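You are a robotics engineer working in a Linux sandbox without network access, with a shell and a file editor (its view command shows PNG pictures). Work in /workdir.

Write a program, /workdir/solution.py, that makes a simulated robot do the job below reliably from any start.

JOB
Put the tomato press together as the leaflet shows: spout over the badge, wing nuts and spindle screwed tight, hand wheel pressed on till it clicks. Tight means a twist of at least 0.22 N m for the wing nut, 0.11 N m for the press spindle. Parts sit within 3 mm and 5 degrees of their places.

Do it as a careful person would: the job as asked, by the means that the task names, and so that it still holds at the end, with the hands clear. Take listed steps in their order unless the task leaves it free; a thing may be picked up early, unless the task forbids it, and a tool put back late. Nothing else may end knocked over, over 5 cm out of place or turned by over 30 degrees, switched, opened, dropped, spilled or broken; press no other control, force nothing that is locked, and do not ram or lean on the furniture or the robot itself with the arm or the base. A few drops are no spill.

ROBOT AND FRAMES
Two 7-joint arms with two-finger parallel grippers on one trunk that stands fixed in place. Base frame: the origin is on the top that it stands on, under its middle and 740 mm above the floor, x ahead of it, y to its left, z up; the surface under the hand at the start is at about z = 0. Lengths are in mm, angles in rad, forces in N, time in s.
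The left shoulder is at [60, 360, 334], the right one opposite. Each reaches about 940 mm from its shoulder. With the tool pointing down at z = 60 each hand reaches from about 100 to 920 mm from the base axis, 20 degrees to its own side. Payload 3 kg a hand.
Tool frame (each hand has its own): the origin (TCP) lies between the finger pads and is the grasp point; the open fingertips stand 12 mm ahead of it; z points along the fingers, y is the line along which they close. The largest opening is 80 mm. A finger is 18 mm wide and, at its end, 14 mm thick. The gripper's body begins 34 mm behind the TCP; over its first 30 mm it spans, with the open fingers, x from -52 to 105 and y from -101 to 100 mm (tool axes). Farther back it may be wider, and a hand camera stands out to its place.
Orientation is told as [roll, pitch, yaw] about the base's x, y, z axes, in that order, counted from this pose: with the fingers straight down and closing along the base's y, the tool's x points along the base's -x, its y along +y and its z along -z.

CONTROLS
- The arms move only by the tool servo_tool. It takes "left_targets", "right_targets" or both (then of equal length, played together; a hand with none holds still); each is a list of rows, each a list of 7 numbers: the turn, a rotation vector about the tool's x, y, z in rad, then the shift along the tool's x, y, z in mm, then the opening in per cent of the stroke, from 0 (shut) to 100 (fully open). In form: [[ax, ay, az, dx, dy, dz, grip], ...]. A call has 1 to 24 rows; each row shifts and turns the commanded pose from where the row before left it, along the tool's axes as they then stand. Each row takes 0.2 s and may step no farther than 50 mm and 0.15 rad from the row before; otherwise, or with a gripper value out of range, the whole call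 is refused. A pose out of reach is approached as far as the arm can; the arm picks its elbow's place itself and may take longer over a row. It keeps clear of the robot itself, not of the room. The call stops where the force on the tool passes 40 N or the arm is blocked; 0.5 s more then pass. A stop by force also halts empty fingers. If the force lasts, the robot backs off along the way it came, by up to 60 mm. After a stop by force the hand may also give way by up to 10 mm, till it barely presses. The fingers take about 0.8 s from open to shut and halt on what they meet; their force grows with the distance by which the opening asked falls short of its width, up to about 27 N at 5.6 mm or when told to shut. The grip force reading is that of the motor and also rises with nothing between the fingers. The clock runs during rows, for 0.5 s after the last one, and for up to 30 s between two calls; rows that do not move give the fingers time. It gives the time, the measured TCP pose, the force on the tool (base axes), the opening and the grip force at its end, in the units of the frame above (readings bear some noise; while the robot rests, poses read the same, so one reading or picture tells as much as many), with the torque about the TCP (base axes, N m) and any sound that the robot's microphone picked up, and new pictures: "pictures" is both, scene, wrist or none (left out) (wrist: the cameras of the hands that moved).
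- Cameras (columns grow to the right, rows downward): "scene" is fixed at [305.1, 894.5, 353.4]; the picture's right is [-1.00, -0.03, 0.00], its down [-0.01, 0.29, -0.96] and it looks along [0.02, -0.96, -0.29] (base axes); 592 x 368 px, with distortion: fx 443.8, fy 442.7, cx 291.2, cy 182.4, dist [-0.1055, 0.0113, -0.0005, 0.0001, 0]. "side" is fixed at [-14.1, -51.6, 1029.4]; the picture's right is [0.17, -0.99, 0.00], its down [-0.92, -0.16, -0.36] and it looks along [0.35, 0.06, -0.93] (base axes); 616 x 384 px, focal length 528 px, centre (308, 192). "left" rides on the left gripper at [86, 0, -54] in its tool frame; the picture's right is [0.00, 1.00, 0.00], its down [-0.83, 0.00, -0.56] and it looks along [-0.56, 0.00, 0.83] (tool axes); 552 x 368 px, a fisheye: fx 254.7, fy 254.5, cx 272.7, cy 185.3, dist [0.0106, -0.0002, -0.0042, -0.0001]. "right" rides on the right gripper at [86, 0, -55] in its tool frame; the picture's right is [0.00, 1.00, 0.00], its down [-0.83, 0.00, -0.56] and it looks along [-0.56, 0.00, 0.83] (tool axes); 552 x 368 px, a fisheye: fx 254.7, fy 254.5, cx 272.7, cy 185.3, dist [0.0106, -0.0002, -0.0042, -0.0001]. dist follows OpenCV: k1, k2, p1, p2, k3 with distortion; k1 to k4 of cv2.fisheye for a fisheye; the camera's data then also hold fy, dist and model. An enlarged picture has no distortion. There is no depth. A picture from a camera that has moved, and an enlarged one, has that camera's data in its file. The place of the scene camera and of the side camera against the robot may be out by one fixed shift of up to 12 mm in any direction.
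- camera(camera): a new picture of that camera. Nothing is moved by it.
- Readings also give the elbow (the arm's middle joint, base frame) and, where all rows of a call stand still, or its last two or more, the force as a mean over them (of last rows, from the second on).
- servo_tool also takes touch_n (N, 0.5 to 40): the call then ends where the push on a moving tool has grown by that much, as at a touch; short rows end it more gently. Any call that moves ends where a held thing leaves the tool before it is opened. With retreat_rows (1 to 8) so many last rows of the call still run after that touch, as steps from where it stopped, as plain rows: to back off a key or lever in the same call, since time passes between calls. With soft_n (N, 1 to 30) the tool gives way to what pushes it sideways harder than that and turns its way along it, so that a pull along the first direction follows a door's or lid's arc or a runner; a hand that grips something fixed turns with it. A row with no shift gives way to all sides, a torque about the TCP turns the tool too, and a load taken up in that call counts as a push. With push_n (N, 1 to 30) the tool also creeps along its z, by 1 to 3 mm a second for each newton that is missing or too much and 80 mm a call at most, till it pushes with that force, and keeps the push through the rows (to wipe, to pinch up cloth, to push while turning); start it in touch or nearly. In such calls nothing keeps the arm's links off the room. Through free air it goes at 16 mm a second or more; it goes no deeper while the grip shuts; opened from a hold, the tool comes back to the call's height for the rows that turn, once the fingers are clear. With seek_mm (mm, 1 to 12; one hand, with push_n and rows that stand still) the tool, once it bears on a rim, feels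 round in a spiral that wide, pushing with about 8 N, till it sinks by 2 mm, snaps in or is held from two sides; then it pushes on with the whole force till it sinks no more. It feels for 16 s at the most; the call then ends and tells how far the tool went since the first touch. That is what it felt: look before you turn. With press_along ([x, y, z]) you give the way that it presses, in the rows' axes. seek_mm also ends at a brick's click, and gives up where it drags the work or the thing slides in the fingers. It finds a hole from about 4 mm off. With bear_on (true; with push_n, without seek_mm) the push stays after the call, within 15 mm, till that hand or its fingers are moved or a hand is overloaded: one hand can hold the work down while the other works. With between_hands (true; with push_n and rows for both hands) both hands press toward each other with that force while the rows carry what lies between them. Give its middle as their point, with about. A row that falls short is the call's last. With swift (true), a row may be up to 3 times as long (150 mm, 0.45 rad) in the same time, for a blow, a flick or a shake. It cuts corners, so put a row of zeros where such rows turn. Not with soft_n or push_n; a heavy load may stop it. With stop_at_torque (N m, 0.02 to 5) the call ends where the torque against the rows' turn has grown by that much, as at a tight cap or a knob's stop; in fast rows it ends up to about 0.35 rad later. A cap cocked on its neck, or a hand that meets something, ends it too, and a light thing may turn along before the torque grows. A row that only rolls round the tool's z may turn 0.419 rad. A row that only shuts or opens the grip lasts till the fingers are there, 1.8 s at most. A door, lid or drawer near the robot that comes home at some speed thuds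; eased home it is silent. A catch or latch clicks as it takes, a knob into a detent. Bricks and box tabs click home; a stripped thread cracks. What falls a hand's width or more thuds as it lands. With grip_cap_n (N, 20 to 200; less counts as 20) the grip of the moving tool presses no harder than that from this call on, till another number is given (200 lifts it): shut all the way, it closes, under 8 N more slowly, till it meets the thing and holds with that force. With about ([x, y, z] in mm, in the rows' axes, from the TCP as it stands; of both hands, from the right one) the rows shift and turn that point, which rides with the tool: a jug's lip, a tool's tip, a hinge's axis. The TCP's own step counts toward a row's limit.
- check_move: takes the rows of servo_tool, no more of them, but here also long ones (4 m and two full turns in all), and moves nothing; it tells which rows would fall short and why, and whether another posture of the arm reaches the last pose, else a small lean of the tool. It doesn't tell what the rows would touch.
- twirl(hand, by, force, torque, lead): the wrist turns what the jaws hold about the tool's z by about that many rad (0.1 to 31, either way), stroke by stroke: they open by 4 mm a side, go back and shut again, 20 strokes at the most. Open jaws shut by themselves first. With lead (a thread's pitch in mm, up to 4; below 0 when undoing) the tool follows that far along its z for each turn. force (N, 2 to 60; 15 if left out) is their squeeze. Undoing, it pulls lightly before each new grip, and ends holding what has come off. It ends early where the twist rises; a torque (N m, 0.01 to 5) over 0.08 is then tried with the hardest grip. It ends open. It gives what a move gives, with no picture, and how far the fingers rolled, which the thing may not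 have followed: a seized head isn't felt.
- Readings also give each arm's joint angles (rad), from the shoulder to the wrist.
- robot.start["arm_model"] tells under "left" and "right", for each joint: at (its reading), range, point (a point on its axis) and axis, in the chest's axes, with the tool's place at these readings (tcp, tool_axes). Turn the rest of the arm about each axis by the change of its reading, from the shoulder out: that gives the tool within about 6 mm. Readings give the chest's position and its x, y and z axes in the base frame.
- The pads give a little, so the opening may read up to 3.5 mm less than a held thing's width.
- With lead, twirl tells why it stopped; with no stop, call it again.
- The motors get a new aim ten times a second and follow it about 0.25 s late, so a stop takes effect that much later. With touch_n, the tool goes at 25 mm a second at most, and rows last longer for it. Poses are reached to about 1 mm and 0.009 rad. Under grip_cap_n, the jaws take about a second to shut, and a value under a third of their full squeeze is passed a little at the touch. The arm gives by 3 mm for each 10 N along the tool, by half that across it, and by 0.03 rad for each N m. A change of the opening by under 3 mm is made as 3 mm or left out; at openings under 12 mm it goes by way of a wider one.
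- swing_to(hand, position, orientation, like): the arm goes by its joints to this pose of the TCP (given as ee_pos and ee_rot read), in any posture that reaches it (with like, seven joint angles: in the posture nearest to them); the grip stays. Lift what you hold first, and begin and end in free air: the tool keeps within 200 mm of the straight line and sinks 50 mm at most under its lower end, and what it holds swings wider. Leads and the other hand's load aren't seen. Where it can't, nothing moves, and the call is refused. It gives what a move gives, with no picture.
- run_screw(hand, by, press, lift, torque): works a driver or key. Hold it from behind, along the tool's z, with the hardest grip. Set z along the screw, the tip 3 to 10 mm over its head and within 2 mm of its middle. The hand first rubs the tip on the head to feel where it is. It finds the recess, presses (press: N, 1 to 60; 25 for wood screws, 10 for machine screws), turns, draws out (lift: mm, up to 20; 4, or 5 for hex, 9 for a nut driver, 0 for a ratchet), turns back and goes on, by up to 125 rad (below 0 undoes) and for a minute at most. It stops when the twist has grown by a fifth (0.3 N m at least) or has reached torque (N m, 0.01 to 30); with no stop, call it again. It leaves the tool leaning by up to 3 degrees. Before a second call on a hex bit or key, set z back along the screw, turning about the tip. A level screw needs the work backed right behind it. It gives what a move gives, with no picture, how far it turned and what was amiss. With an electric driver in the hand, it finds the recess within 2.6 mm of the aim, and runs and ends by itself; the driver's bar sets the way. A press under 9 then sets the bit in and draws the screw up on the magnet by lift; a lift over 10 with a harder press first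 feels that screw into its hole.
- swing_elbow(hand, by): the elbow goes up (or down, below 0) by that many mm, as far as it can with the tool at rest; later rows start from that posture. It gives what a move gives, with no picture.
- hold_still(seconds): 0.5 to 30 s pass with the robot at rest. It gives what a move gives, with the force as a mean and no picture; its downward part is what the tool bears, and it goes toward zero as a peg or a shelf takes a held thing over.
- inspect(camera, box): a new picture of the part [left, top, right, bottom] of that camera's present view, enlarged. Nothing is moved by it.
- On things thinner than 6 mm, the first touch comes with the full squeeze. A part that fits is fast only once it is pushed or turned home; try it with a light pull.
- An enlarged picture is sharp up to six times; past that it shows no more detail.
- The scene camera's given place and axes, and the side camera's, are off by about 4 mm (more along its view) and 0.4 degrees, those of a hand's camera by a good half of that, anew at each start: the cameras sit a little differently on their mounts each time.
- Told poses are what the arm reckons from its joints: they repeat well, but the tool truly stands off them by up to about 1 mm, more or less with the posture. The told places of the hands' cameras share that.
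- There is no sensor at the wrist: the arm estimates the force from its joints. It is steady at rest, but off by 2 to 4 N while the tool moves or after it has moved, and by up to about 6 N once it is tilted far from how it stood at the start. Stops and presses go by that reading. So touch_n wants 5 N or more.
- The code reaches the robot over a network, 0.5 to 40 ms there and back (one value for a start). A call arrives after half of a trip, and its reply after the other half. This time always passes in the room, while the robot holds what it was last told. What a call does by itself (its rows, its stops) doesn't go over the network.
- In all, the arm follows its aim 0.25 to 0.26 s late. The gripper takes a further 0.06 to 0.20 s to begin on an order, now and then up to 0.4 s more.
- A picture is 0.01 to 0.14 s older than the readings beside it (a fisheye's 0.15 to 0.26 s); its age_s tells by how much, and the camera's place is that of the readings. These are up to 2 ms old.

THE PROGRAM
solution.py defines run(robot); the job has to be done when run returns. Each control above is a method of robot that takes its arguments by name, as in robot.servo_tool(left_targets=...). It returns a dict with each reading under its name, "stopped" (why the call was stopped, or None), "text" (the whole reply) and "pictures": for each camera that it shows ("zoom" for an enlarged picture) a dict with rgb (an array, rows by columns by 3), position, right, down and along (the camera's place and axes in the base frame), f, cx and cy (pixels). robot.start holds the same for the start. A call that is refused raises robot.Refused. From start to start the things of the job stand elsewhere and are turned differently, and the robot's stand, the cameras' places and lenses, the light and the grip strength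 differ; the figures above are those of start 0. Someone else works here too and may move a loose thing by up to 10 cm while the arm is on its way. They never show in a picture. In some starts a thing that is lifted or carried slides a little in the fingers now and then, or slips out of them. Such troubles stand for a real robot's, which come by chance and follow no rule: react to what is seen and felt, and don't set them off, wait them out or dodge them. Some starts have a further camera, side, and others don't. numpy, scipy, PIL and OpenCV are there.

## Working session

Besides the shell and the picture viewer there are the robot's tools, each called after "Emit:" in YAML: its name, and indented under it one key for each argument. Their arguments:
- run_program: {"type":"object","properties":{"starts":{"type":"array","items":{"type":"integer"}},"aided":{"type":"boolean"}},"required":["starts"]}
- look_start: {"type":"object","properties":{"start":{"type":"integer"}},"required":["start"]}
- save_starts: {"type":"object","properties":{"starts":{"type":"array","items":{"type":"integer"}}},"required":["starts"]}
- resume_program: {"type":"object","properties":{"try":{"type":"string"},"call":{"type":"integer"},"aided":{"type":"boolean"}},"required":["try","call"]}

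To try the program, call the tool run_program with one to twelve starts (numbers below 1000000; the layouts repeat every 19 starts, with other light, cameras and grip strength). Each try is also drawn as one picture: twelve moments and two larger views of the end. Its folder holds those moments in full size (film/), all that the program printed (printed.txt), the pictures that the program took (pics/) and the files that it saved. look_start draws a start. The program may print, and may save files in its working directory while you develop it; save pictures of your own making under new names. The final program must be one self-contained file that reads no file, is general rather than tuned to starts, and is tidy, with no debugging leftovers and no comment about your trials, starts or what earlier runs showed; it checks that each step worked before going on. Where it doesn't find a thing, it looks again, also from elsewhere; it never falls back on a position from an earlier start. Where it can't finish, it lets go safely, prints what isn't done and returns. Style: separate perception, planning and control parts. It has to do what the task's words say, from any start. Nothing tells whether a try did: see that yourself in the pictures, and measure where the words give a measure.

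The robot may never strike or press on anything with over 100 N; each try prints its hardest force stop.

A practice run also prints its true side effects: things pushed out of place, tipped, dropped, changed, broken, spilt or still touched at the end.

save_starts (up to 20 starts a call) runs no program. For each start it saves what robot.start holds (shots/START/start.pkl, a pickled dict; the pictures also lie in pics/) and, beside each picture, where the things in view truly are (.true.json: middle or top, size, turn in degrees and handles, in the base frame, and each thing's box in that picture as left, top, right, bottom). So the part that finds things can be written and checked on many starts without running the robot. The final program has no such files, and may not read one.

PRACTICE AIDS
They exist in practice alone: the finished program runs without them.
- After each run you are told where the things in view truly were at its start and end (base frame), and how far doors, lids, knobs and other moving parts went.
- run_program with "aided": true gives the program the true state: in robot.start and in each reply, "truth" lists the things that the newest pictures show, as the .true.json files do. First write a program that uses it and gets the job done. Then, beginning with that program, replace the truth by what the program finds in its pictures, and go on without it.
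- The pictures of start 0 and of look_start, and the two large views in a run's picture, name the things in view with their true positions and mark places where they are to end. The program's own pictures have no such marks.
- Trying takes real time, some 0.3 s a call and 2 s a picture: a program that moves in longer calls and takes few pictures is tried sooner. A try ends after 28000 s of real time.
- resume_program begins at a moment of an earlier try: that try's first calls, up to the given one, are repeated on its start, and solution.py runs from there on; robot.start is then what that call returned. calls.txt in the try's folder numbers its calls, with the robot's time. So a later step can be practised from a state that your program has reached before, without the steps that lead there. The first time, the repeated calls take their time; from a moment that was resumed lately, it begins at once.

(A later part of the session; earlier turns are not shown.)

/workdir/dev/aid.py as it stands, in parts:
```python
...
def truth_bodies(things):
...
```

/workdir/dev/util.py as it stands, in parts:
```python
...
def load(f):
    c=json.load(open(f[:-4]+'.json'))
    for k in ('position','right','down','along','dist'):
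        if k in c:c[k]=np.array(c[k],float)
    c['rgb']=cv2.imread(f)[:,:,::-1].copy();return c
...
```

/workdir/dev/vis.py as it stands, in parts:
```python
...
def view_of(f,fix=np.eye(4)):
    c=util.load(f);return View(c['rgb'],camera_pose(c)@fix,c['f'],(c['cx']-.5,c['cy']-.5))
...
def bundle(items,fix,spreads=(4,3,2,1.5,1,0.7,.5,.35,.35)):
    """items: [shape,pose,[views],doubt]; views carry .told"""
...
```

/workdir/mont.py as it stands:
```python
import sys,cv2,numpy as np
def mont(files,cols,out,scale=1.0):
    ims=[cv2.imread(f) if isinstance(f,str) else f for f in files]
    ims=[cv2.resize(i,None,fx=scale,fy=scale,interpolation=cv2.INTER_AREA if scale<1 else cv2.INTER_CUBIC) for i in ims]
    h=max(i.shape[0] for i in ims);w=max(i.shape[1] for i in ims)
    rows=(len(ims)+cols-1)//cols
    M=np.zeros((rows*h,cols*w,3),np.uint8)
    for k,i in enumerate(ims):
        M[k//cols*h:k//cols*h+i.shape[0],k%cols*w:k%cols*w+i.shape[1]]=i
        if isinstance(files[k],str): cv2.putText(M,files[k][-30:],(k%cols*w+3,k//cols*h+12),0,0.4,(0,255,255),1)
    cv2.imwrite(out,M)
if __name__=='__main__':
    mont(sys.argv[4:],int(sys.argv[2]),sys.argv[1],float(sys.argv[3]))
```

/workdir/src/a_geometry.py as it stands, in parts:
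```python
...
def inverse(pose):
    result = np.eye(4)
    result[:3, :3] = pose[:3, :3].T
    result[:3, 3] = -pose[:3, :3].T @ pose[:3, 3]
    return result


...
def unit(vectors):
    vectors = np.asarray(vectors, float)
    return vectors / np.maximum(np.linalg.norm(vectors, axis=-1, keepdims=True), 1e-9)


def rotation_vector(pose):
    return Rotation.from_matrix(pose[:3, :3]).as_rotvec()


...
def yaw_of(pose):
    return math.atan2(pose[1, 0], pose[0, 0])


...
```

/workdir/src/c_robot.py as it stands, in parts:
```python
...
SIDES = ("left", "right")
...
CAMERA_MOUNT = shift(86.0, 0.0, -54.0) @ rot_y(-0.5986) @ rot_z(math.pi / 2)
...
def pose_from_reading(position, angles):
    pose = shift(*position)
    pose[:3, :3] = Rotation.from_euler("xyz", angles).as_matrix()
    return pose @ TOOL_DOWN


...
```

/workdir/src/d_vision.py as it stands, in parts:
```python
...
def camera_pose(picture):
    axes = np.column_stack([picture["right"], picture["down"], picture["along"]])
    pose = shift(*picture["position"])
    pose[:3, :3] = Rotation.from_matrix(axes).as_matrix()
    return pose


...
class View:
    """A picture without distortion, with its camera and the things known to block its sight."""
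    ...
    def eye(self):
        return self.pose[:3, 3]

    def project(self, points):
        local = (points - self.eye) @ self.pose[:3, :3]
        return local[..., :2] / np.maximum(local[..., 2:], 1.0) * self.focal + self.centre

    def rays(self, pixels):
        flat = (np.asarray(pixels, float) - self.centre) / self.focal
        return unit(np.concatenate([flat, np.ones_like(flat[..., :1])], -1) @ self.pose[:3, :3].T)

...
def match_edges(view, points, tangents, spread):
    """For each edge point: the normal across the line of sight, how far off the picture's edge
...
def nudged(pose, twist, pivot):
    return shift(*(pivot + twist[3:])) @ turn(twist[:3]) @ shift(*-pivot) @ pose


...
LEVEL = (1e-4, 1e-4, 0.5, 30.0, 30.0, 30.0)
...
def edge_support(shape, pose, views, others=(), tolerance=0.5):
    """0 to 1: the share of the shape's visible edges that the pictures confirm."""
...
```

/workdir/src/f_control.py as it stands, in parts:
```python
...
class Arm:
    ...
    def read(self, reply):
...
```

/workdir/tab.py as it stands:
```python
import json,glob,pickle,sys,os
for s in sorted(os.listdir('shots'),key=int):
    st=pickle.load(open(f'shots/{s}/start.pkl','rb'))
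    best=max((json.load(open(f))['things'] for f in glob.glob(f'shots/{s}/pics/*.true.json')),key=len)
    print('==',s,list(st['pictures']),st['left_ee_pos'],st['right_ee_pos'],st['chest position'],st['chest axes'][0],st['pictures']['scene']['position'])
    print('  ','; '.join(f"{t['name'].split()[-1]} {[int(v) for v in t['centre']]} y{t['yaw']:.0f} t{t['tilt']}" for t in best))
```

View /workdir/start0/pics/000_side.png

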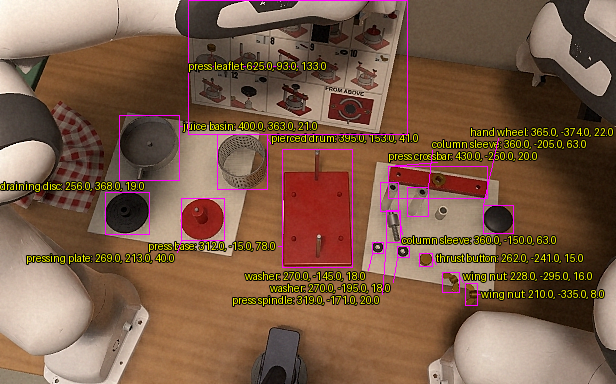

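```bash
cd /workdir && ls runs/ && ls runs/011_start4/pics | head -60 && ls runs/009_start0/pics/*.png | wc -l && cat dev/x3.py && python3 mont.py v/a.png 6 0.5 runs/009_start0/pics/*zoom.png && python3 tab.py | head -50
```

```text
002_start0
003_start0
004_start0
005_start0
006_start0
007_start0
008_start0
009_start0
010_start4
010_start7
011_start4
011_start7
000_left.json
000_left.png
000_right.json
000_right.png
000_scene.json
000_scene.png
000_side.json
000_side.png
007_zoom.json
007_zoom.png
010_zoom.json
010_zoom.png
015_zoom.json
015_zoom.png
019_zoom.json
019_zoom.png
022_zoom.json
022_zoom.png
026_zoom.json
026_zoom.png
031_zoom.json
031_zoom.png
032_zoom.json
032_zoom.png
035_zoom.json
035_zoom.png
036_zoom.json
036_zoom.png
039_zoom.json
039_zoom.png
040_zoom.json
040_zoom.png
047_zoom.json
047_zoom.png
050_zoom.json
050_zoom.png
055_zoom.json
055_zoom.png
059_zoom.json
059_zoom.png
062_zoom.json
062_zoom.png
066_zoom.json
066_zoom.png
072_zoom.json
072_zoom.png
073_zoom.json
073_zoom.png
076_zoom.json
076_zoom.png
077_zoom.json
077_zoom.png
081_zoom.json
081_zoom.png
082_zoom.json
082_zoom.png
32
import re
def run(robot):
    g=Rig(robot,walls=(740,-635));L,R=g.arms['left'],g.arms['right']
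    g.park(R)
    rng=np.random.default_rng(0);out=[]
    for k in range(14):
        yaw=rng.uniform(-2.6,2.6);
        T=shift(rng.uniform(330,420),rng.uniform(150,450),rng.uniform(170,330))@turn([*rng.normal(0,0.25,2),0])@rot_z(yaw)@TOOL_DOWN
        try:
            if g.go(L,[T]) is None: continue
        except Trouble as e: print(e);continue
        for j in range(10):
            goal=np.array([60,360,rng.uniform(20,350)]) if j<8 else np.array([0,0,rng.uniform(50,350)])
            goal[:2]+=rng.normal(0,25,2)
            d=goal-L.pose[:3,3]
            r=robot.check_move(left_targets=[[0,0,0,*(L.pose[:3,:3].T@d),100]])
            out.append((L.joints,L.pose,goal,r['text']))
    pickle.dump(out,open('probe.pkl','wb'))
    # null-space behaviour of the servo
    for T in (shift(350,250,220)@TOOL_DOWN,shift(300,50,260)@rot_z(1.5)@TOOL_DOWN,shift(280,380,150)@rot_y(0.3)@rot_z(-2)@TOOL_DOWN):
        if g.go(L,[T]) is None: continue
        for m in (shift(z=-60),shift(z=60),rot_z(1.0),rot_z(-1.0),shift(z=1),shift(z=-1)):
            goal=L.pose@m;q=L.model.follow(L.joints,goal);t=L.reply['t']
            L.move(goal);print(L.joints.round(2),(L.joints-q).round(2),(L.pose-goal)[:3,3].round(1),rotation_vector(L.pose@inverse(goal)).round(3),round(L.reply['t']-t,1))
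            L.rest();print('      ',(L.pose-goal)[:3,3].round(1),rotation_vector(L.pose@inverse(goal)).round(3),L.force,L.torque)
== 0 ['scene', 'right', 'left', 'side'] [542.4, 7.6, 349.5] [513.7, -392.2, 296.8] [0.1, -0.0, 334.0] [1.0, 0.0004, 0.0] [305.1 894.5 353.4]
   base [312, -15, 78] y-170 t0; basin [400, 363, 21] y-90 t0; disc [256, 368, 19] y-90 t0; drum [395, 153, 41] y-177 t0; plate [269, 213, 40] y-90 t0; button [262, -241, 15] y-120 t0; crossbar [430, -250, 20] y-90 t0; sleeve [360, -150, 63] y-90 t0; washer [270, -145, 18] y-90 t0; sleeve [360, -205, 63] y-90 t0; washer [270, -195, 18] y-90 t0; nut [210, -335, 8] y-170 t90; nut [228, -295, 16] y-136 t90; spindle [319, -171, 20] y-158 t90; wheel [365, -374, 22] y76 t0; leaflet [625, 93, 133] y-91 t0
== 1 ['scene', 'right', 'left', 'side'] [611.7, 273.8, 322.5] [556.1, -272.2, 306.1] [-0.0, 0.1, 334.0] [1.0, 0.0004, 0.0] [302.  942.5 364.5]
   base [241, 51, 78] y161 t0; basin [399, 408, 21] y-87 t0; disc [259, 391, 19] y12 t0; drum [422, 254, 41] y-87 t0; plate [277, 251, 40] y-87 t0; button [221, -258, 15] y68 t0; crossbar [419, -248, 20] y92 t0; sleeve [360, -100, 63] y-90 t0; washer [270, -95, 18] y-90 t0; sleeve [360, -155, 63] y-90 t0; washer [270, -145, 18] y-90 t0; nut [232, -165, 16] y-88 t90; nut [311, -84, 16] y92 t90; spindle [330, -247, 20] y38 t90; wheel [341, -317, 22] y88 t0; leaflet [611, 72, 133] y-91 t0
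== 2 ['scene', 'right', 'left', 'side'] [624.1, 32.9, 309.8] [385.4, -380.7, 318.7] [0.0, -0.0, 334.0] [1.0, 0.0004, 0.0] [349.3 837.6 435.8]
   base [217, -16, 78] y-6 t0; basin [429, 303, 21] y-88 t0; disc [255, 338, 19] y-74 t0; drum [447, 152, 40] y-9 t9; plate [268, 216, 40] y-91 t0; button [271, -323, 15] y40 t0; crossbar [422, -227, 20] y83 t0; sleeve [360, -150, 63] y-90 t0; washer [270, -145, 18] y-90 t0; sleeve [360, -205, 63] y-90 t0; washer [270, -195, 18] y-90 t0; nut [346, -298, 16] y167 t90; nut [217, -311, 10] y79 t80; spindle [438, -383, 20] y-176 t88; wheel [368, -396, 18] y77 t42; leaflet [630, 26, 133] y-89 t0
== 3 ['scene', 'right', 'left', 'side'] [606.8, 263.8, 280.7] [599.8, -270.5, 343.7] [-0.1, -0.2, 334.0] [1.0, 0.0, 0.0] [ 16.2 940.5 330.1]
   base [245, 57, 78] y165 t0; basin [454, 403, 21] y-78 t0; disc [259, 405, 19] y-87 t0; drum [425, 254, 41] y-87 t0; plate [278, 239, 40] y89 t0; button [234, -288, 15] y-14 t0; crossbar [439, -100, 20] y77 t0; sleeve [360, -100, 63] y-90 t0; washer [270, -95, 18] y-90 t0; sleeve [360, -155, 63] y-90 t0; washer [270, -145, 18] y-90 t0; nut [318, -167, 16] y73 t90; nut [446, -300, 16] y46 t90; spindle [245, -205, 20] y-86 t90; wheel [352, -288, 22] y-90 t0; leaflet [625, 40, 133] y-91 t0
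== 4 ['scene', 'right', 'left', 'side'] [605.2, 198.3, 281.4] [523.6, -284.7, 274.3] [-0.1, -0.1, 334.1] [1.0, 0.0, 0.0] [ 345.  1254.   481.3]
   base [297, 57, 78] y-95 t0; basin [401, 410, 21] y-90 t0; disc [257, 415, 19] y-90 t0; drum [415, 255, 41] y-90 t0; plate [270, 260, 40] y-90 t0; button [205, -130, 12] y98 t90; crossbar [430, -200, 20] y-90 t0; sleeve [360, -100, 63] y-90 t0; washer [270, -95, 18] y-90 t0; sleeve [360, -155, 63] y-90 t0; washer [270, -145, 18] y-90 t0; nut [226, -172, 16] y0 t90; nut [310, -250, 16] y-136 t90; spindle [232, -210, 20] y-165 t90; wheel [337, -328, 22] y-112 t0; leaflet [614, 76, 133] y-95 t0
== 5 ['scene', 'right', 'left', 'side'] [552.6, 91.5, 273.8] [502.6, -276.8, 282.5] [-0.1, 0.0, 334.0] [1.0, 0.0, 0.0] [-90.7   7.3 881.8]
   base [278, 57, 78] y-18 t0; basin [472, 378, 21] y91 t0; disc [257, 415, 19] y-90 t0; drum [387, 235, 41] y-79 t0; plate [270, 260, 40] y-90 t0; button [290, -320, 15] y16 t0; crossbar [471, -257, 18] y-80 t11; sleeve [360, -100, 63] y-90 t0; washer [270, -95, 18] y-90 t0; sleeve [360, -155, 63] y-90 t0; washer [270, -145, 18] y-90 t0; nut [213, -117, 8] y57 t90; nut [252, -251, 16] y118 t90; spindle [310, -127, 20] y-148 t90; wheel [352, -288, 22] y-90 t0; leaflet [607, 78, 133] y-92 t0
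== 6 ['scene', 'right', 'left', 'side'] [596.6, 33.7, 287.7] [479.4, -470.5, 280.7] [-0.1, 0.2, 333.9] [1.0, 0.0004, 0.0] [380.2 819.8 367.6]
   base [281, -49, 78] y-88 t0; basin [401, 310, 21] y-90 t0; disc [257, 315, 19] y-90 t0; drum [442, 127, 41] y-164 t0; plate [281, 157, 40] y-123 t0; button [238, -399, 15] y-177 t0; crossbar [430, -300, 20] y-90 t0; sleeve [360, -200, 63] y-90 t0; washer [270, -195, 18] y-90 t0; sleeve [360, -255, 63] y-90 t0; washer [270, -245, 18] y-90 t0; nut [437, -434, 9] y164 t81; nut [231, -347, 16] y35 t90; spindle [232, -301, 20] y-18 t90; wheel [369, -445, 17] y86 t22; leaflet [629, -15, 133] y-89 t0
== 7 ['scene', 'right', 'left', 'side'] [545.8, 125.2, 339.3] [621.0, -307.9, 330.9] [0.2, 0.1, 334.0] [1.0, 0.0004, 0.0] [311.  964.8 342.9]
   base [283, 59, 78] y-88 t0; basin [484, 405, 21] y106 t0; disc [301, 434, 19] y-63 t0; drum [436, 207, 41] y59 t0; plate [282, 279, 40] y-72 t0; button [249, -325, 15] y-126 t0; crossbar [441, -321, 20] y-101 t0; sleeve [360, -100, 63] y-90 t0; washer [270, -95, 18] y-90 t0; sleeve [360, -155, 63] y-90 t0; washer [270, -145, 18] y-90 t0; nut [315, -149, 16] y-75 t90; nut [418, -138, 16] y116 t90; spindle [246, -246, 20] y-41 t90; wheel [332, -346, 14] y-73 t0; leaflet [623, 26, 133] y-91 t0
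== 8 ['scene', 'right', 'left', 'side'] [558.3, 208.9, 272.1] [510.6, -293.1, 327.1] [-0.0, -0.1, 333.9] [1.0, 0.0004, 0.0] [199.7 923.2 333.3]
   base [285, 65, 78] y-90 t0; basin [401, 410, 21] y-90 t0; disc [257, 415, 19] y-90 t0; drum [406, 245, 41] y-68 t0; plate [270, 260, 40] y-90 t0; button [336, -269, 15] y28 t0; crossbar [430, -200, 20] y-90 t0; sleeve [360, -100, 63] y-90 t0; washer [270, -95, 18] y-90 t0; sleeve [360, -155, 63] y-90 t0; washer [270, -145, 18] y-90 t0; nut [270, -200, 18] y0 t0; nut [208, -200, 8] y-8 t90; spindle [311, -114, 20] y152 t90; wheel [359, -345, 17] y-108 t21; leaflet [621, 104, 133] y-90 t0
== 9 ['scene', 'right', 'left', 'side'] [557.9, -47.5, 280.1] [468.6, -481.3, 306.7] [0.1, 0.1, 333.8] [1.0, 0.0004, 0.0] [-93.2 -10.8 880. ]
   base [326, -50, 78] y3 t0; basin [440, 295, 21] y-26 t0; disc [257, 315, 19] y-90 t0; drum [440, 112, 41] y-60 t0; plate [270, 160, 40] y-90 t0; button [243, -392, 15] y-4 t0; crossbar [430, -300, 20] y-90 t0; sleeve [360, -200, 63] y-90 t0; washer [270, -195, 18] y-90 t0; sleeve [360, -255, 63] y-90 t0; washer [270, -245, 18] y-90 t0; nut [244, -314, 16] y-79 t90; nut [288, -359, 16] y-87 t90; spindle [416, -429, 20] y-151 t90; wheel [339, -450, 18] y28 t42; leaflet [615, -35, 133] y-90 t0
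== 10 ['scene', 'right', 'left', 'side'] [513.5, 215.4, 289.6] [520.2, -207.2, 280.7] [-0.2, 0.0, 334.0] [1.0, 0.0, 0.0] [588.3 923.8 386.1]
   base [322, 112, 78] y-100 t0; basin [401, 460, 21] y-90 t0; disc [257, 465, 19] y-90 t0; drum [410, 332, 41] y84 t0; plate [259, 344, 40] y85 t0; button [207, -205, 12] y-114 t84; crossbar [430, -150, 20] y-90 t0; sleeve [360, -50, 63] y-90 t0; washer [270, -45, 18] y-90 t0; sleeve [360, -105, 63] y-90 t0; washer [270, -95, 18] y-90 t0; nut [295, -144, 16] y144 t90; nut [282, -270, 16] y-44 t90; spindle [233, -136, 20] y111 t90; wheel [360, -255, 22] y-33 t0; leaflet [628, 131, 133] y-89 t0
== 11 ['scene', 'right', 'left', 'side'] [512.7, 269.4, 291.1] [485.0, -208.1, 293.5] [-0.1, -0.1, 334.2] [1.0, 0.0004, 0.0] [375.4 963.5 334.1]
   base [199, 116, 78] y94 t0; basin [351, 450, 21] y85 t0; disc [207, 465, 19] y-90 t0; drum [374, 321, 41] y-93 t0; plate [209, 295, 40] y121 t0; button [176, -209, 15] y118 t0; crossbar [380, -150, 20] y-90 t0; sleeve [310, -50, 63] y-90 t0; washer [220, -45, 18] y-90 t0; sleeve [310, -105, 63] y-90 t0; washer [220, -95, 18] y-90 t0; nut [176, -133, 16] y101 t90; nut [221, -163, 16] y120 t90; spindle [277, -191, 20] y-129 t90; wheel [296, -300, 18] y-46 t42; leaflet [566, 152, 133] y-92 t0
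== 12 ['scene', 'right', 'left', 'side'] [560.2, 237.9, 352.2] [530.7, -252.1, 277.5] [-0.0, -0.1, 334.0] [1.0, 0.0004, 0.0] [351.6 904.1 421.3]
   base [231, 61, 78] y89 t0; basin [354, 390, 21] y-78 t0; disc [207, 415, 19] y-90 t0; drum [365, 255, 41] y-90 t0; plate [220, 260, 40] y-90 t0; button [189, -260, 15] y-6 t0; crossbar [393, -223, 20] y-78 t0; sleeve [310, -100, 63] y-90 t0; washer [220, -95, 18] y-90 t0; sleeve [310, -155, 63] y-90 t0; washer [220, -145, 18] y-90 t0; nut [279, -220, 16] y140 t90; nut [178, -130, 16] y-78 t90; spindle [391, -85, 20] y122 t90; wheel [295, -323, 22] y127 t0; leaflet [569, 137, 133] y-93 t0
== 13 ['scene', 'right', 'left', 'side'] [543.3, 97.3, 337.8] [487.5, -390.6, 263.9] [-0.2, 0.1, 333.9] [1.0, 0.0004, 0.0] [460.5 861.7 436.8]
   base [303, 21, 78] y161 t0; basin [409, 362, 21] y79 t0; disc [207, 365, 19] y-90 t0; drum [384, 222, 41] y8 t0; plate [220, 210, 40] y-90 t0; button [173, -188, 15] y25 t0; crossbar [418, -212, 18] y-90 t25; sleeve [310, -150, 63] y-90 t0; washer [220, -145, 18] y-90 t0; sleeve [310, -205, 63] y-90 t0; washer [220, -195, 18] y-90 t0; nut [185, -251, 16] y23 t90; nut [238, -236, 16] y54 t90; spindle [367, -432, 12] y82 t90; wheel [210, -341, 22] y103 t0; leaflet [556, -85, 133] y-91 t0
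== 14 ['scene', 'right', 'left', 'side'] [639.2, 189.7, 260.8] [548.8, -337.7, 317.8] [0.0, 0.0, 334.0] [1.0, 0.0, 0.0] [221.1 934.4 492.2]
   base [228, 75, 78] y-6 t0; basin [401, 410, 21] y-90 t0; disc [257, 415, 19] y-90 t0; drum [397, 254, 41] y-107 t0; plate [270, 260, 40] y-90 t0; button [262, -291, 15] y-47 t0; crossbar [430, -200, 20] y-90 t0; sleeve [360, -100, 63] y-90 t0; washer [270, -95, 18] y-90 t0; sleeve [360, -155, 63] y-90 t0; washer [270, -145, 18] y-90 t0; nut [455, -57, 7] y160 t121; nut [209, -248, 8] y-158 t90; spindle [223, -177, 20] y-172 t90; wheel [367, -290, 22] y-84 t0; leaflet [620, 135, 133] y-90 t0
== 15 ['scene', 'right', 'left', 'side'] [555.4, 96.7, 333.9] [581.6, -357.5, 295.4] [-0.0, -0.0, 334.2] [1.0, 0.0, 0.0] [121. 934. 534.]
   base [227, 58, 78] y24 t0; basin [398, 419, 21] y-90 t0; disc [263, 408, 19] y-3 t0; drum [385, 244, 41] y-93 t0; plate [267, 269, 40] y-90 t0; button [229, -344, 12] y-7 t90; crossbar [445, -272, 20] y-69 t0; sleeve [360, -100, 63] y-90 t0; washer [270, -95, 18] y-90 t0; sleeve [360, -155, 63] y-90 t0; washer [270, -145, 18] y-90 t0; nut [243, -205, 16] y-98 t90; nut [269, -271, 16] y45 t90; spindle [315, -210, 20] y81 t90; wheel [341, -327, 22] y-98 t0; leaflet [608, 126, 133] y-90 t0
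== 16 ['scene', 'right', 'left', 'side'] [523.5, 198.4, 273.6] [562.1, -304.6, 348.8] [0.1, 0.1, 334.3] [1.0, 0.0, 0.0] [ 16.7 948.6 393.6]
   base [218, 72, 78] y-17 t0; basin [475, 410, 21] y111 t0; disc [257, 415, 19] y-90 t0; drum [423, 199, 41] y-35 t0; plate [270, 260, 40] y-90 t0; button [211, -139, 11] y-69 t27; crossbar [469, -298, 18] y92 t19; sleeve [360, -100, 63] y-90 t0; washer [270, -95, 18] y-90 t0; sleeve [360, -155, 63] y-90 t0; washer [270, -145, 18] y-90 t0; nut [236, -215, 16] y110 t90; nut [223, -59, 8] y173 t132; spindle [293, -192, 20] y-64 t90; wheel [346, -313, 22] y-19 t0; leaflet [620, 40, 133] y-92 t0
== 17 ['scene', 'right', 'left', 'side'] [580.0, 339.5, 258.1] [488.5, -180.0, 257.7] [-0.1, 0.0, 334.0] [1.0, 0.0, 0.0] [126.9 951.5 379.6]
   base [327, 112, 78] y88 t0; basin [453, 459, 21] y81 t0; disc [257, 465, 19] y-90 t0; drum [415, 305, 41] y-90 t0; plate [270, 310, 40] y-90 t0; button [251, -245, 15] y-97 t0; crossbar [423, -160, 20] y-97 t0; sleeve [366, -53, 63] y-97 t0; washer [277, -37, 18] y-97 t0; sleeve [359, -107, 63] y-97 t0; washer [271, -86, 18] y-97 t0; nut [293, -163, 16] y172 t90; nut [352, -15, 9] y-3 t82; spindle [369, -147, 20] y136 t90; wheel [308, -246, 22] y168 t0; leaflet [607, 126, 133] y-88 t0
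== 18 ['scene', 'right', 'left', 'side'] [615.7, 246.8, 261.2] [582.7, -300.2, 283.2] [0.0, 0.1, 333.9] [1.0, 0.0, 0.0] [  5.6 898.6 387.2]
   base [295, 73, 78] y11 t0; basin [411, 415, 21] y-91 t0; disc [267, 423, 19] y-91 t0; drum [415, 245, 41] y-174 t0; plate [270, 247, 40] y-28 t0; button [324, -105, 15] y176 t0; crossbar [430, -200, 20] y-90 t0; sleeve [360, -100, 63] y-90 t0; washer [270, -95, 18] y-90 t0; sleeve [360, -155, 63] y-90 t0; washer [270, -145, 18] y-90 t0; nut [321, -154, 16] y-108 t90; nut [217, -248, 9] y72 t81; spindle [269, -264, 20] y8 t90; wheel [362, -289, 22] y0 t0; leaflet [621, 77, 133] y-90 t0
```

View /workdir/v/a.png

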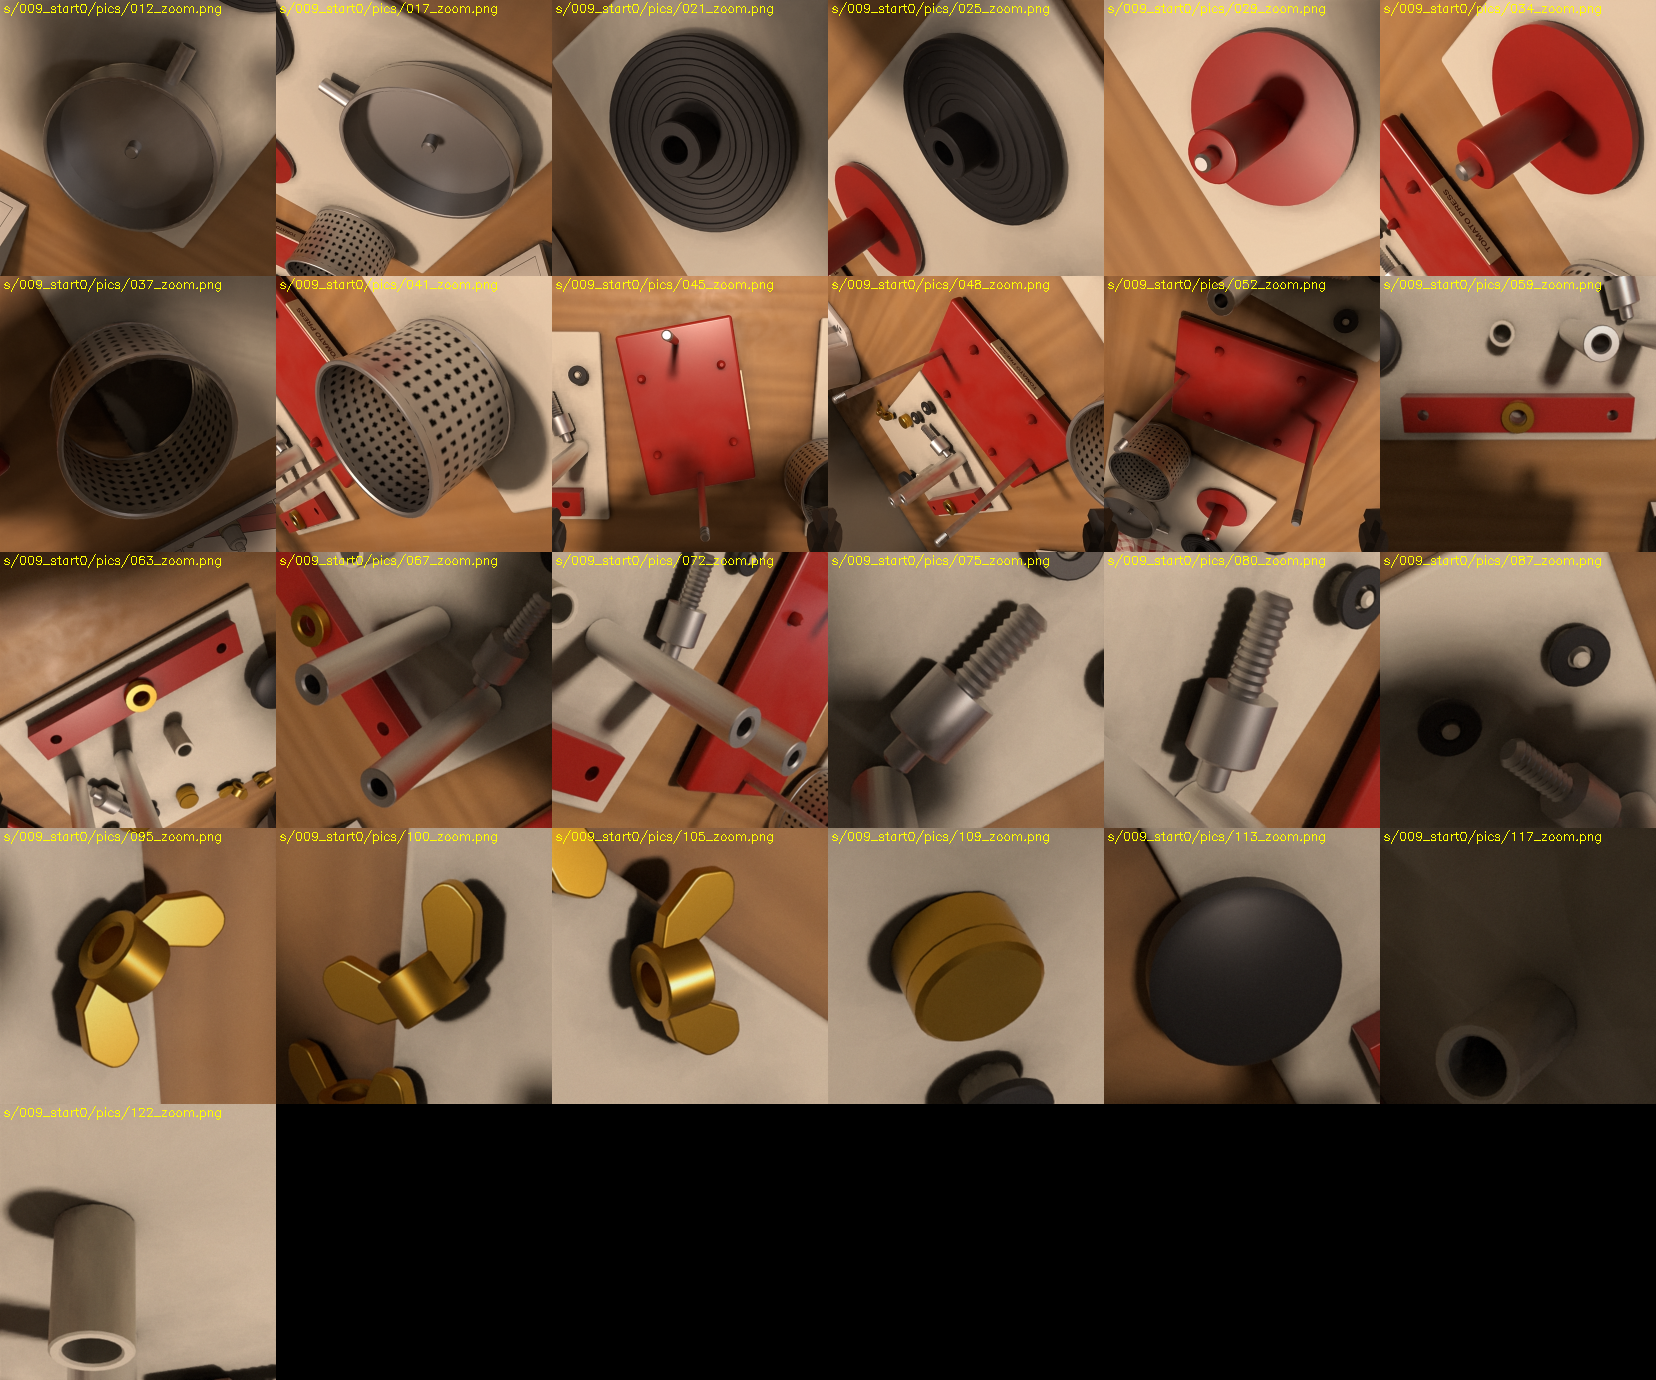

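```bash
cd /workdir && python3 mont.py v/b.png 4 0.6 runs/011_start4/pics/0{07,10,15,19,31,32,35,36,39,40,72,73}_zoom.png; cat runs/011_start4/pics/031_zoom.json; cat runs/011_start4/pics/000_left.json
```

```text
{"position": [320.7, 329.7, 346.1], "right": [0.0011, 1.0, -0.0023], "down": [0.544, 0.0013, 0.8391], "along": [0.8391, -0.0022, -0.544], "f": 895.3, "cx": 783.7, "cy": -190.1, "age_s": 0.22}{"position": [520.6, 197.9, 335.7], "right": [-0.0019, 1.0, -0.0007], "down": [0.8278, 0.002, 0.5611], "along": [0.5611, 0.0005, -0.8278], "f": 254.7, "cx": 272.7, "cy": 185.3, "fy": 254.5, "dist": [0.0106, -0.0002, -0.0042, -0.0001], "model": "fisheye", "age_s": 0.213}
```

View /workdir/v/b.png

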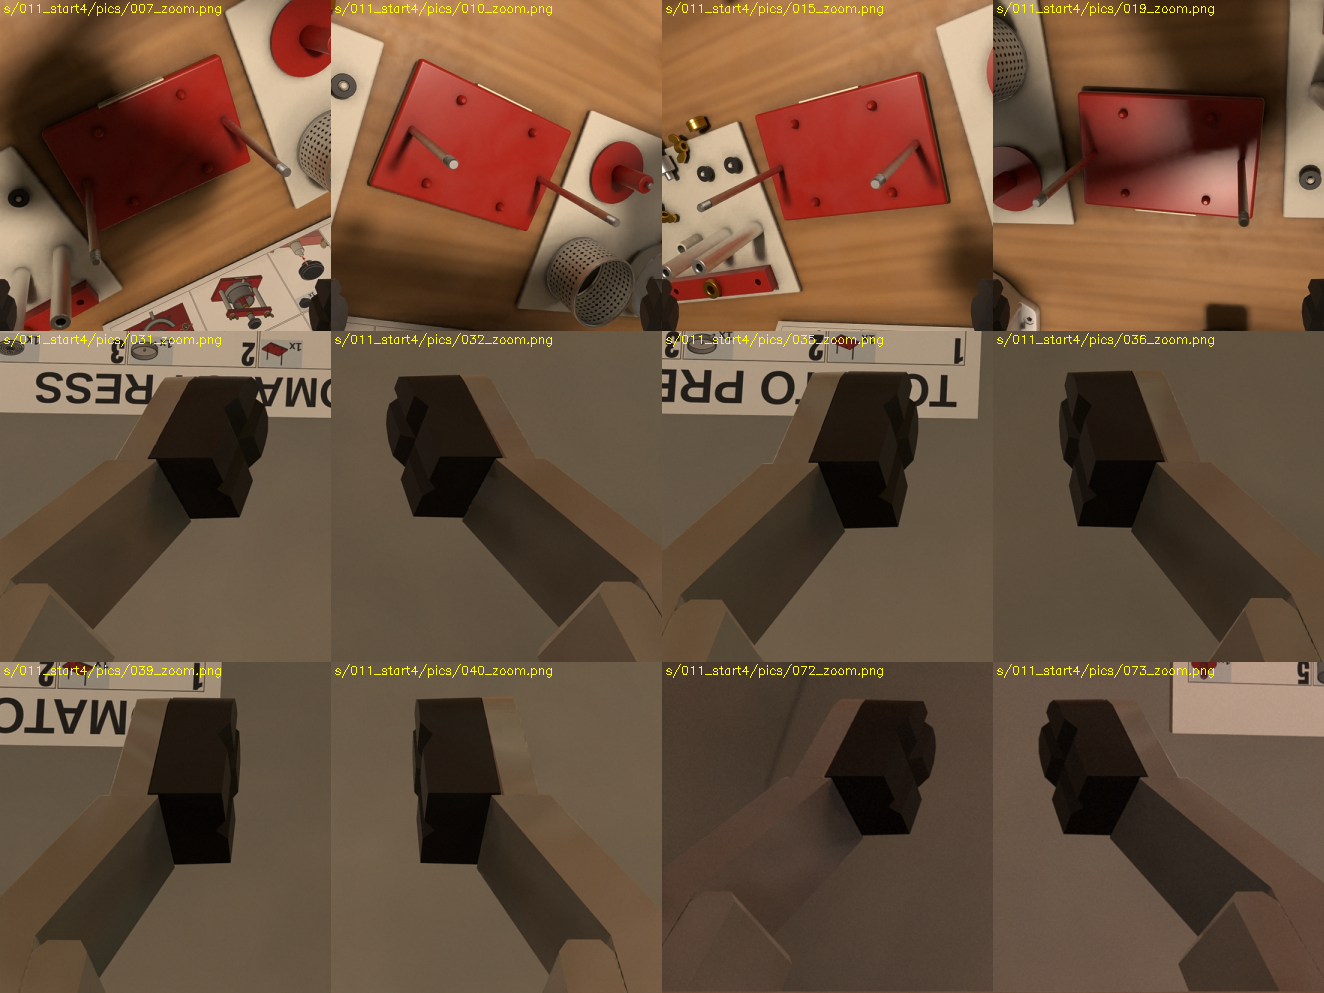

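```bash
cd /workdir && cat > dev/c1.py <<'EOF'
exec(open('/workdir/dev/vis.py').read())
import glob
res={}
for st in (4,7):
    fs=sorted(glob.glob(f'runs/011_start{st}/pics/*_zoom.png'))
    things=max((json.load(open(f))['things'] for f in glob.glob(f'shots/{st}/pics/*.true.json')),key=len)
    B=truth_bodies(things);base=[b for b in B if b.kind=='base'][0]
    for a,side in enumerate(SIDES):
        f=fs[12*a:12*a+12]
        V=[view_of(x) for x in f[:6]]
        for v in V: v.told=v.pose.copy()
        it=[[base.shape,base.pose,V,LEVEL]]
        fix=bundle(it,np.eye(4))
        print(st,side,'fix',fix[:3,3],np.degrees(rotation_vector(fix)),'base',it[0][1][:3,3],np.degrees(yaw_of(it[0][1])),edge_support(base.shape,it[0][1],V))
        res[st,side]=(fix,f[6:])
pickle.dump(res,open('v/cal.pkl','wb'))
EOF
python3 dev/c1.py; head -c 1500 runs/011_start4/calls.txt; cat runs/011_start4/printed.txt
```

```text
4 left fix [-0.247 -0.15   3.223] [ 0.066  0.129 -0.088] base [298.24   56.826  -0.104] -94.55207327011304 0.7686480193261859
4 right fix [-0.164 -0.021 -0.507] [ 0.003  0.242 -0.225] base [299.178  57.632  -1.929] -94.68292709275687 0.7547502518941015
7 left fix [-1.618  0.542  0.51 ] [-0.028  0.061 -0.169] base [283.449  58.978  -0.421] -87.7068478395622 0.748060088518057
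7 right fix [ 1.457  1.396 -3.038] [ 0.048 -0.259  0.219] base [283.07   59.317  -1.643] -88.14714930786812 0.7176638856788629
1 1.6 s servo_tool
2 2.9 s servo_tool
3 4.2 s swing_to
4 5.7 s swing_to
5 6.7 s hold_still
6 6.7 s inspect
7 8.6 s swing_to
8 9.7 s hold_still
9 9.7 s inspect
10 11.5 s swing_to
11 13.3 s swing_to
12 14.3 s hold_still
13 14.3 s inspect
14 17.8 s swing_to
15 18.8 s hold_still
16 18.8 s inspect
17 20.0 s swing_to
18 21.1 s hold_still
19 21.1 s inspect
20 25.1 s swing_to
21 26.1 s hold_still
22 26.1 s inspect
23 28.0 s swing_to
24 29.3 s servo_tool
25 30.3 s hold_still
26 30.3 s inspect
27 30.3 s inspect
28 31.4 s servo_tool
29 32.4 s hold_still
30 32.5 s inspect
31 32.5 s inspect
32 33.4 s servo_tool
33 34.4 s hold_still
34 34.4 s inspect
35 34.4 s inspect
36 35.8 s servo_tool
37 37.7 s swing_to
38 39.8 s swing_to
39 40.8 s hold_still
40 40.8 s inspect
41 43.0 s swing_to
42 44.0 s hold_still
43 44.0 s inspect
44 45.9 s swing_to
45 47.7 s swing_to
46 48.7 s hold_still
47 48.7 s inspect
48 52.5 s swing_to
49 53.5 s hold_still
50 53.5 s inspect
51 55.2 s swing_to
52 56.3 s hold_still
53 56.3 s inspect
54 59.2 s swing_to
55 60.2 s hold_still
56 60.2 s inspect
57 62.1 s swing_to
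58 63.9 s swing_to
59 65.1 s servo_tool
60 66.1 s hold_still
61 66.1 s inspect
62 66.1 s inspect
63 67.2 s servo_tool
64 68.3 s hold_still
65 68.3 s inspect
66 68.3 s inspect
67 69.4 s servo_tool
68 70.4 s hold_still
69 70.4 s inspect
70 70.5 s inspect
71 71.8 s servo_tool
72 73.7 s swing_to
swing 1 0.84 dt 1.9 err [-0.07  0.    0.07  0.   -0.01 -0.    0.01]
76.0
48.0
20.0
swing 1 2.24 dt 3.8 err [ 0.05 -0.01 -0.06  0.    0.01 -0.   -0.01]
76.0
48.0
20.0
```

```bash
cd /workdir && cat > dev/c2.py <<'EOF'
exec(open('/workdir/dev/vis.py').read())
res=pickle.load(open('v/cal.pkl','rb'))
fix,fs=res[4,'left']
ims=[]
for f in (fs[0],fs[4]):
    im=cv2.imread(f).astype(np.float32);im=(255*np.clip(im/160,0,1)**.5).astype(np.uint8)[50:350,150:480]
    im=cv2.resize(im,None,fx=2.5,fy=2.5,interpolation=cv2.INTER_CUBIC)
    for x in range(150,480,25): cv2.putText(im,str(x),(int((x-150+.5)*2.5),10),0,.35,(0,255,255));im[12::6,int((x-150+.5)*2.5)]=(0,255,255)
    for y in range(50,350,25): cv2.putText(im,str(y),(0,int((y-50+.5)*2.5)),0,.35,(0,255,255));im[int((y-50+.5)*2.5),::6]=(0,255,255)
    ims.append(im)
cv2.imwrite('v/a.png',np.hstack(ims))
EOF
python3 dev/c2.py
```

```text
(no output)
```

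View /workdir/v/a.png

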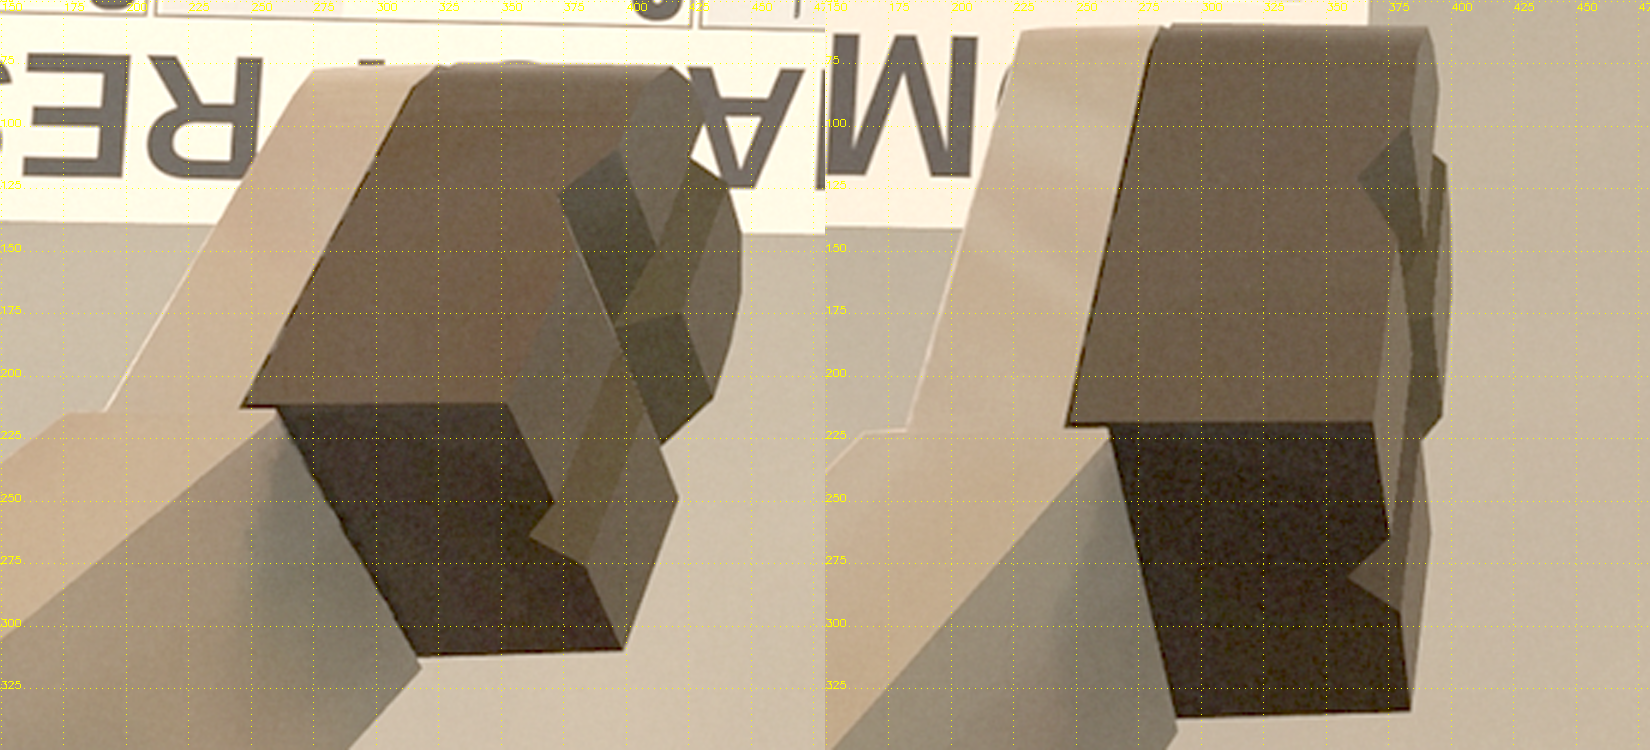

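```bash
cd /workdir && cat > dev/c3.py <<'EOF'
exec(open('/workdir/dev/vis.py').read())
from scipy.optimize import least_squares
res=pickle.load(open('v/cal.pkl','rb'))
MOUNT={}
for st in (4,7):
    S=pickle.load(open(f'shots/{st}/start.pkl','rb'))
    for side in SIDES:
        T=pose_from_reading(S[side+'_ee_pos'],S[side+'_ee_rot']);M=inverse(T)@camera_pose(S['pictures'][side]);MOUNT[st,side]=M
        print(st,side,M[:3,3],np.degrees(rotation_vector(inverse(CAMERA_MOUNT)@M)))
def fv(f,pose):
    c=util.load(f);return View(c['rgb'],pose,c['f'],(c['cx']-.5,c['cy']-.5))
fix,fs=res[4,'left'];M=MOUNT[4,'left']@fix
a,b=fv(fs[0],M),fv(fs[4],M)
for n,(u,w) in dict(outer=((246,212),(246,220)),inner=((352,211),(368,218.5)),innerb=((398,309),(383.5,334)),outerb=((317,312),(290,336.5)),far=((418,76.5),(390,60.5)),notch=((416,110),(383,101)),notch2=((372,127),(363,120))).items():
    A=np.zeros((3,3));r=np.zeros(3)
    for v,p,g in ((a,u,76),(b,w,20)):
        d=v.rays(p);P=np.eye(3)-np.outer(d,d);A+=P;r+=P@(v.eye+[0,g/2,0])
    print(n,np.linalg.solve(A,r))
EOF
python3 dev/c3.py
```

```text
4 left [ 84.817  -0.339 -53.961] [-0.062  0.059  0.046]
4 right [ 84.4   0.7 -52.7] [ 0.04  -0.015 -0.023]
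7 left [ 85.302  -0.729 -53.9  ] [0.068 0.041 0.006]
7 right [ 84.704  -0.755 -52.902] [ 0.094 -0.003  0.007]
outer [  7.66  -10.648  -4.937]
inner [ 7.349 -1.319 -4.643]
innerb [-9.807 -1.235 -4.765]
outerb [-9.722 -9.263 -5.051]
far [ 5.619 -1.252 11.839]
notch [ 1.395 -2.058 10.712]
notch2 [ 7.727 -2.658  3.974]
```

```bash
cd /workdir && cat > dev/c4.py <<'EOF'
exec(open('/workdir/dev/c3.py').read().split("fix,fs=res")[0])
def lines(p):
    a,y1,y2,z1,y0,y3=p;z0=-5.3
    return [((a,2.5,z0),(a,8.5,z0)),((-a,2,z0),(-a,8.5,z0)),((a,y1,z0+1),(a,y1,7)),((a-2,y2,z0),(-a+1,y2,z0)),((a-1.7,2,z1),(a-1.7,9,z1)),((-a,y0,z0+.5),(-a,y0,z0+5))]
def pts(p,gap,sgn):
    P=[];T=[]
    for s,e in lines(p):
        L=np.linspace(s,e,8);P.append(L);T.append(np.tile(unit(L[1]-L[0]),(8,1)))
    P=np.concatenate(P)+[0,gap/2,0];T=np.concatenate(T);m=np.array([1,sgn,1])
    return P*m,T*m
keys=list(res);V={k:[fv(f,np.eye(4)) for f in res[k][1]] for k in keys}
p=np.array([8.6,10.3,9.0,11.6,1.0,0]);M={k:MOUNT[k]@res[k][0] for k in keys};M0=dict(M)
tot={k:np.zeros(6) for k in keys}
for spread in (1.5,1,.6,.4,.25,.15,.1):
  for it in range(6):
    n=6+6*len(keys);A=np.eye(n)*1e-3;b=np.zeros(n);R=[]
    for i,k in enumerate(keys):
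        s=slice(6+6*i,12+6*i);piv=np.zeros(3)
        pr=np.diag([1/0.002**2]*3+[1e-2]*3);A[s,s]+=pr;b[s]-=pr@tot[k]
        for j,v in enumerate(V[k]):
            v.pose=M[k];gap=(76,48,20)[j//2];sgn=(-1,1)[j%2]
            P,T=pts(p,gap,sgn);N,o,w=match_edges(v,P,T,spread)
            J=np.zeros((len(P),n));J[:,s]=np.c_[np.cross(P-piv,N),N]
            for q in range(6): J[:,q]=((pts(p+np.eye(6)[q],gap,sgn)[0]-P)*N).sum(1)
            W=w/(.3*spread+.1)**2;A+=(J.T*W)@J;b+=(J.T*W)@o;R.append((o.reshape(6,8).mean(1),w.reshape(6,8).mean(1)))
    x=np.linalg.solve(A,b);p+=x[:6]
    for i,k in enumerate(keys): d=x[6+6*i:12+6*i];tot[k]+=d;M[k]=inverse(nudged(np.eye(4),d,np.zeros(3)))@M[k]
print(p)
for k in keys: f=inverse(MOUNT[k])@M[k];print(k,M[k][:3,3],f[:3,3],np.degrees(rotation_vector(f)),'| bundle',res[k][0][:3,3],np.degrees(rotation_vector(res[k][0])))
R=np.array(R);print(R[:,0].mean(0),R[:,0].std(0),R[:,1].mean(0))
pickle.dump({k:inverse(MOUNT[k])@M[k] for k in keys},open('v/cal2.pkl','wb'))
ims=[]
for k in keys:
  for j in (0,3,4):
    v=V[k][j];im=(255*np.clip(v.rgb[:,:,::-1]/160,0,1)**.5).astype(np.uint8).copy()
    for u in v.project(pts(p,(76,48,20)[j//2],(-1,1)[j%2])[0]): cv2.circle(im,tuple((u*16).astype(int)),20,(0,255,0),-1,cv2.LINE_AA,4)
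    ims.append(im[20:380,100:480])
mont.mont(ims,4,'v/a.png')
EOF
python3 dev/c4.py
```

```text
4 left [ 84.817  -0.339 -53.961] [-0.062  0.059  0.046]
4 right [ 84.4   0.7 -52.7] [ 0.04  -0.015 -0.023]
7 left [ 85.302  -0.729 -53.9  ] [0.068 0.041 0.006]
7 right [ 84.704  -0.755 -52.902] [ 0.094 -0.003  0.007]
[ 8.791  9.389  8.235 11.175 -0.011  0.   ]
(4, 'left') [ 83.793   0.834 -51.632] [ 1.17  -0.47   2.501] [ 0.177 -0.001  0.033] | bundle [-0.247 -0.15   3.223] [ 0.066  0.129 -0.088]
(4, 'right') [ 86.203   0.99  -55.018] [ 0.289 -0.186 -2.931] [-0.013  0.138  0.012] | bundle [-0.164 -0.021 -0.507] [ 0.003  0.242 -0.225]
(7, 'left') [ 84.477  -0.754 -54.547] [-0.025  1.045 -0.071] [ 0.005 -0.012  0.062] | bundle [-1.618  0.542  0.51 ] [-0.028  0.061 -0.169]
(7, 'right') [ 85.823   1.161 -58.204] [ 1.916  2.055 -5.015] [ 0.051 -0.211  0.039] | bundle [ 1.457  1.396 -3.038] [ 0.048 -0.259  0.219]
[-0.001  0.003 -0.01  -0.011 -0.007 -0.002] [0.02  0.02  0.038 0.06  0.024 0.036] [0.861 0.806 0.901 0.881 0.888 0.898]
```

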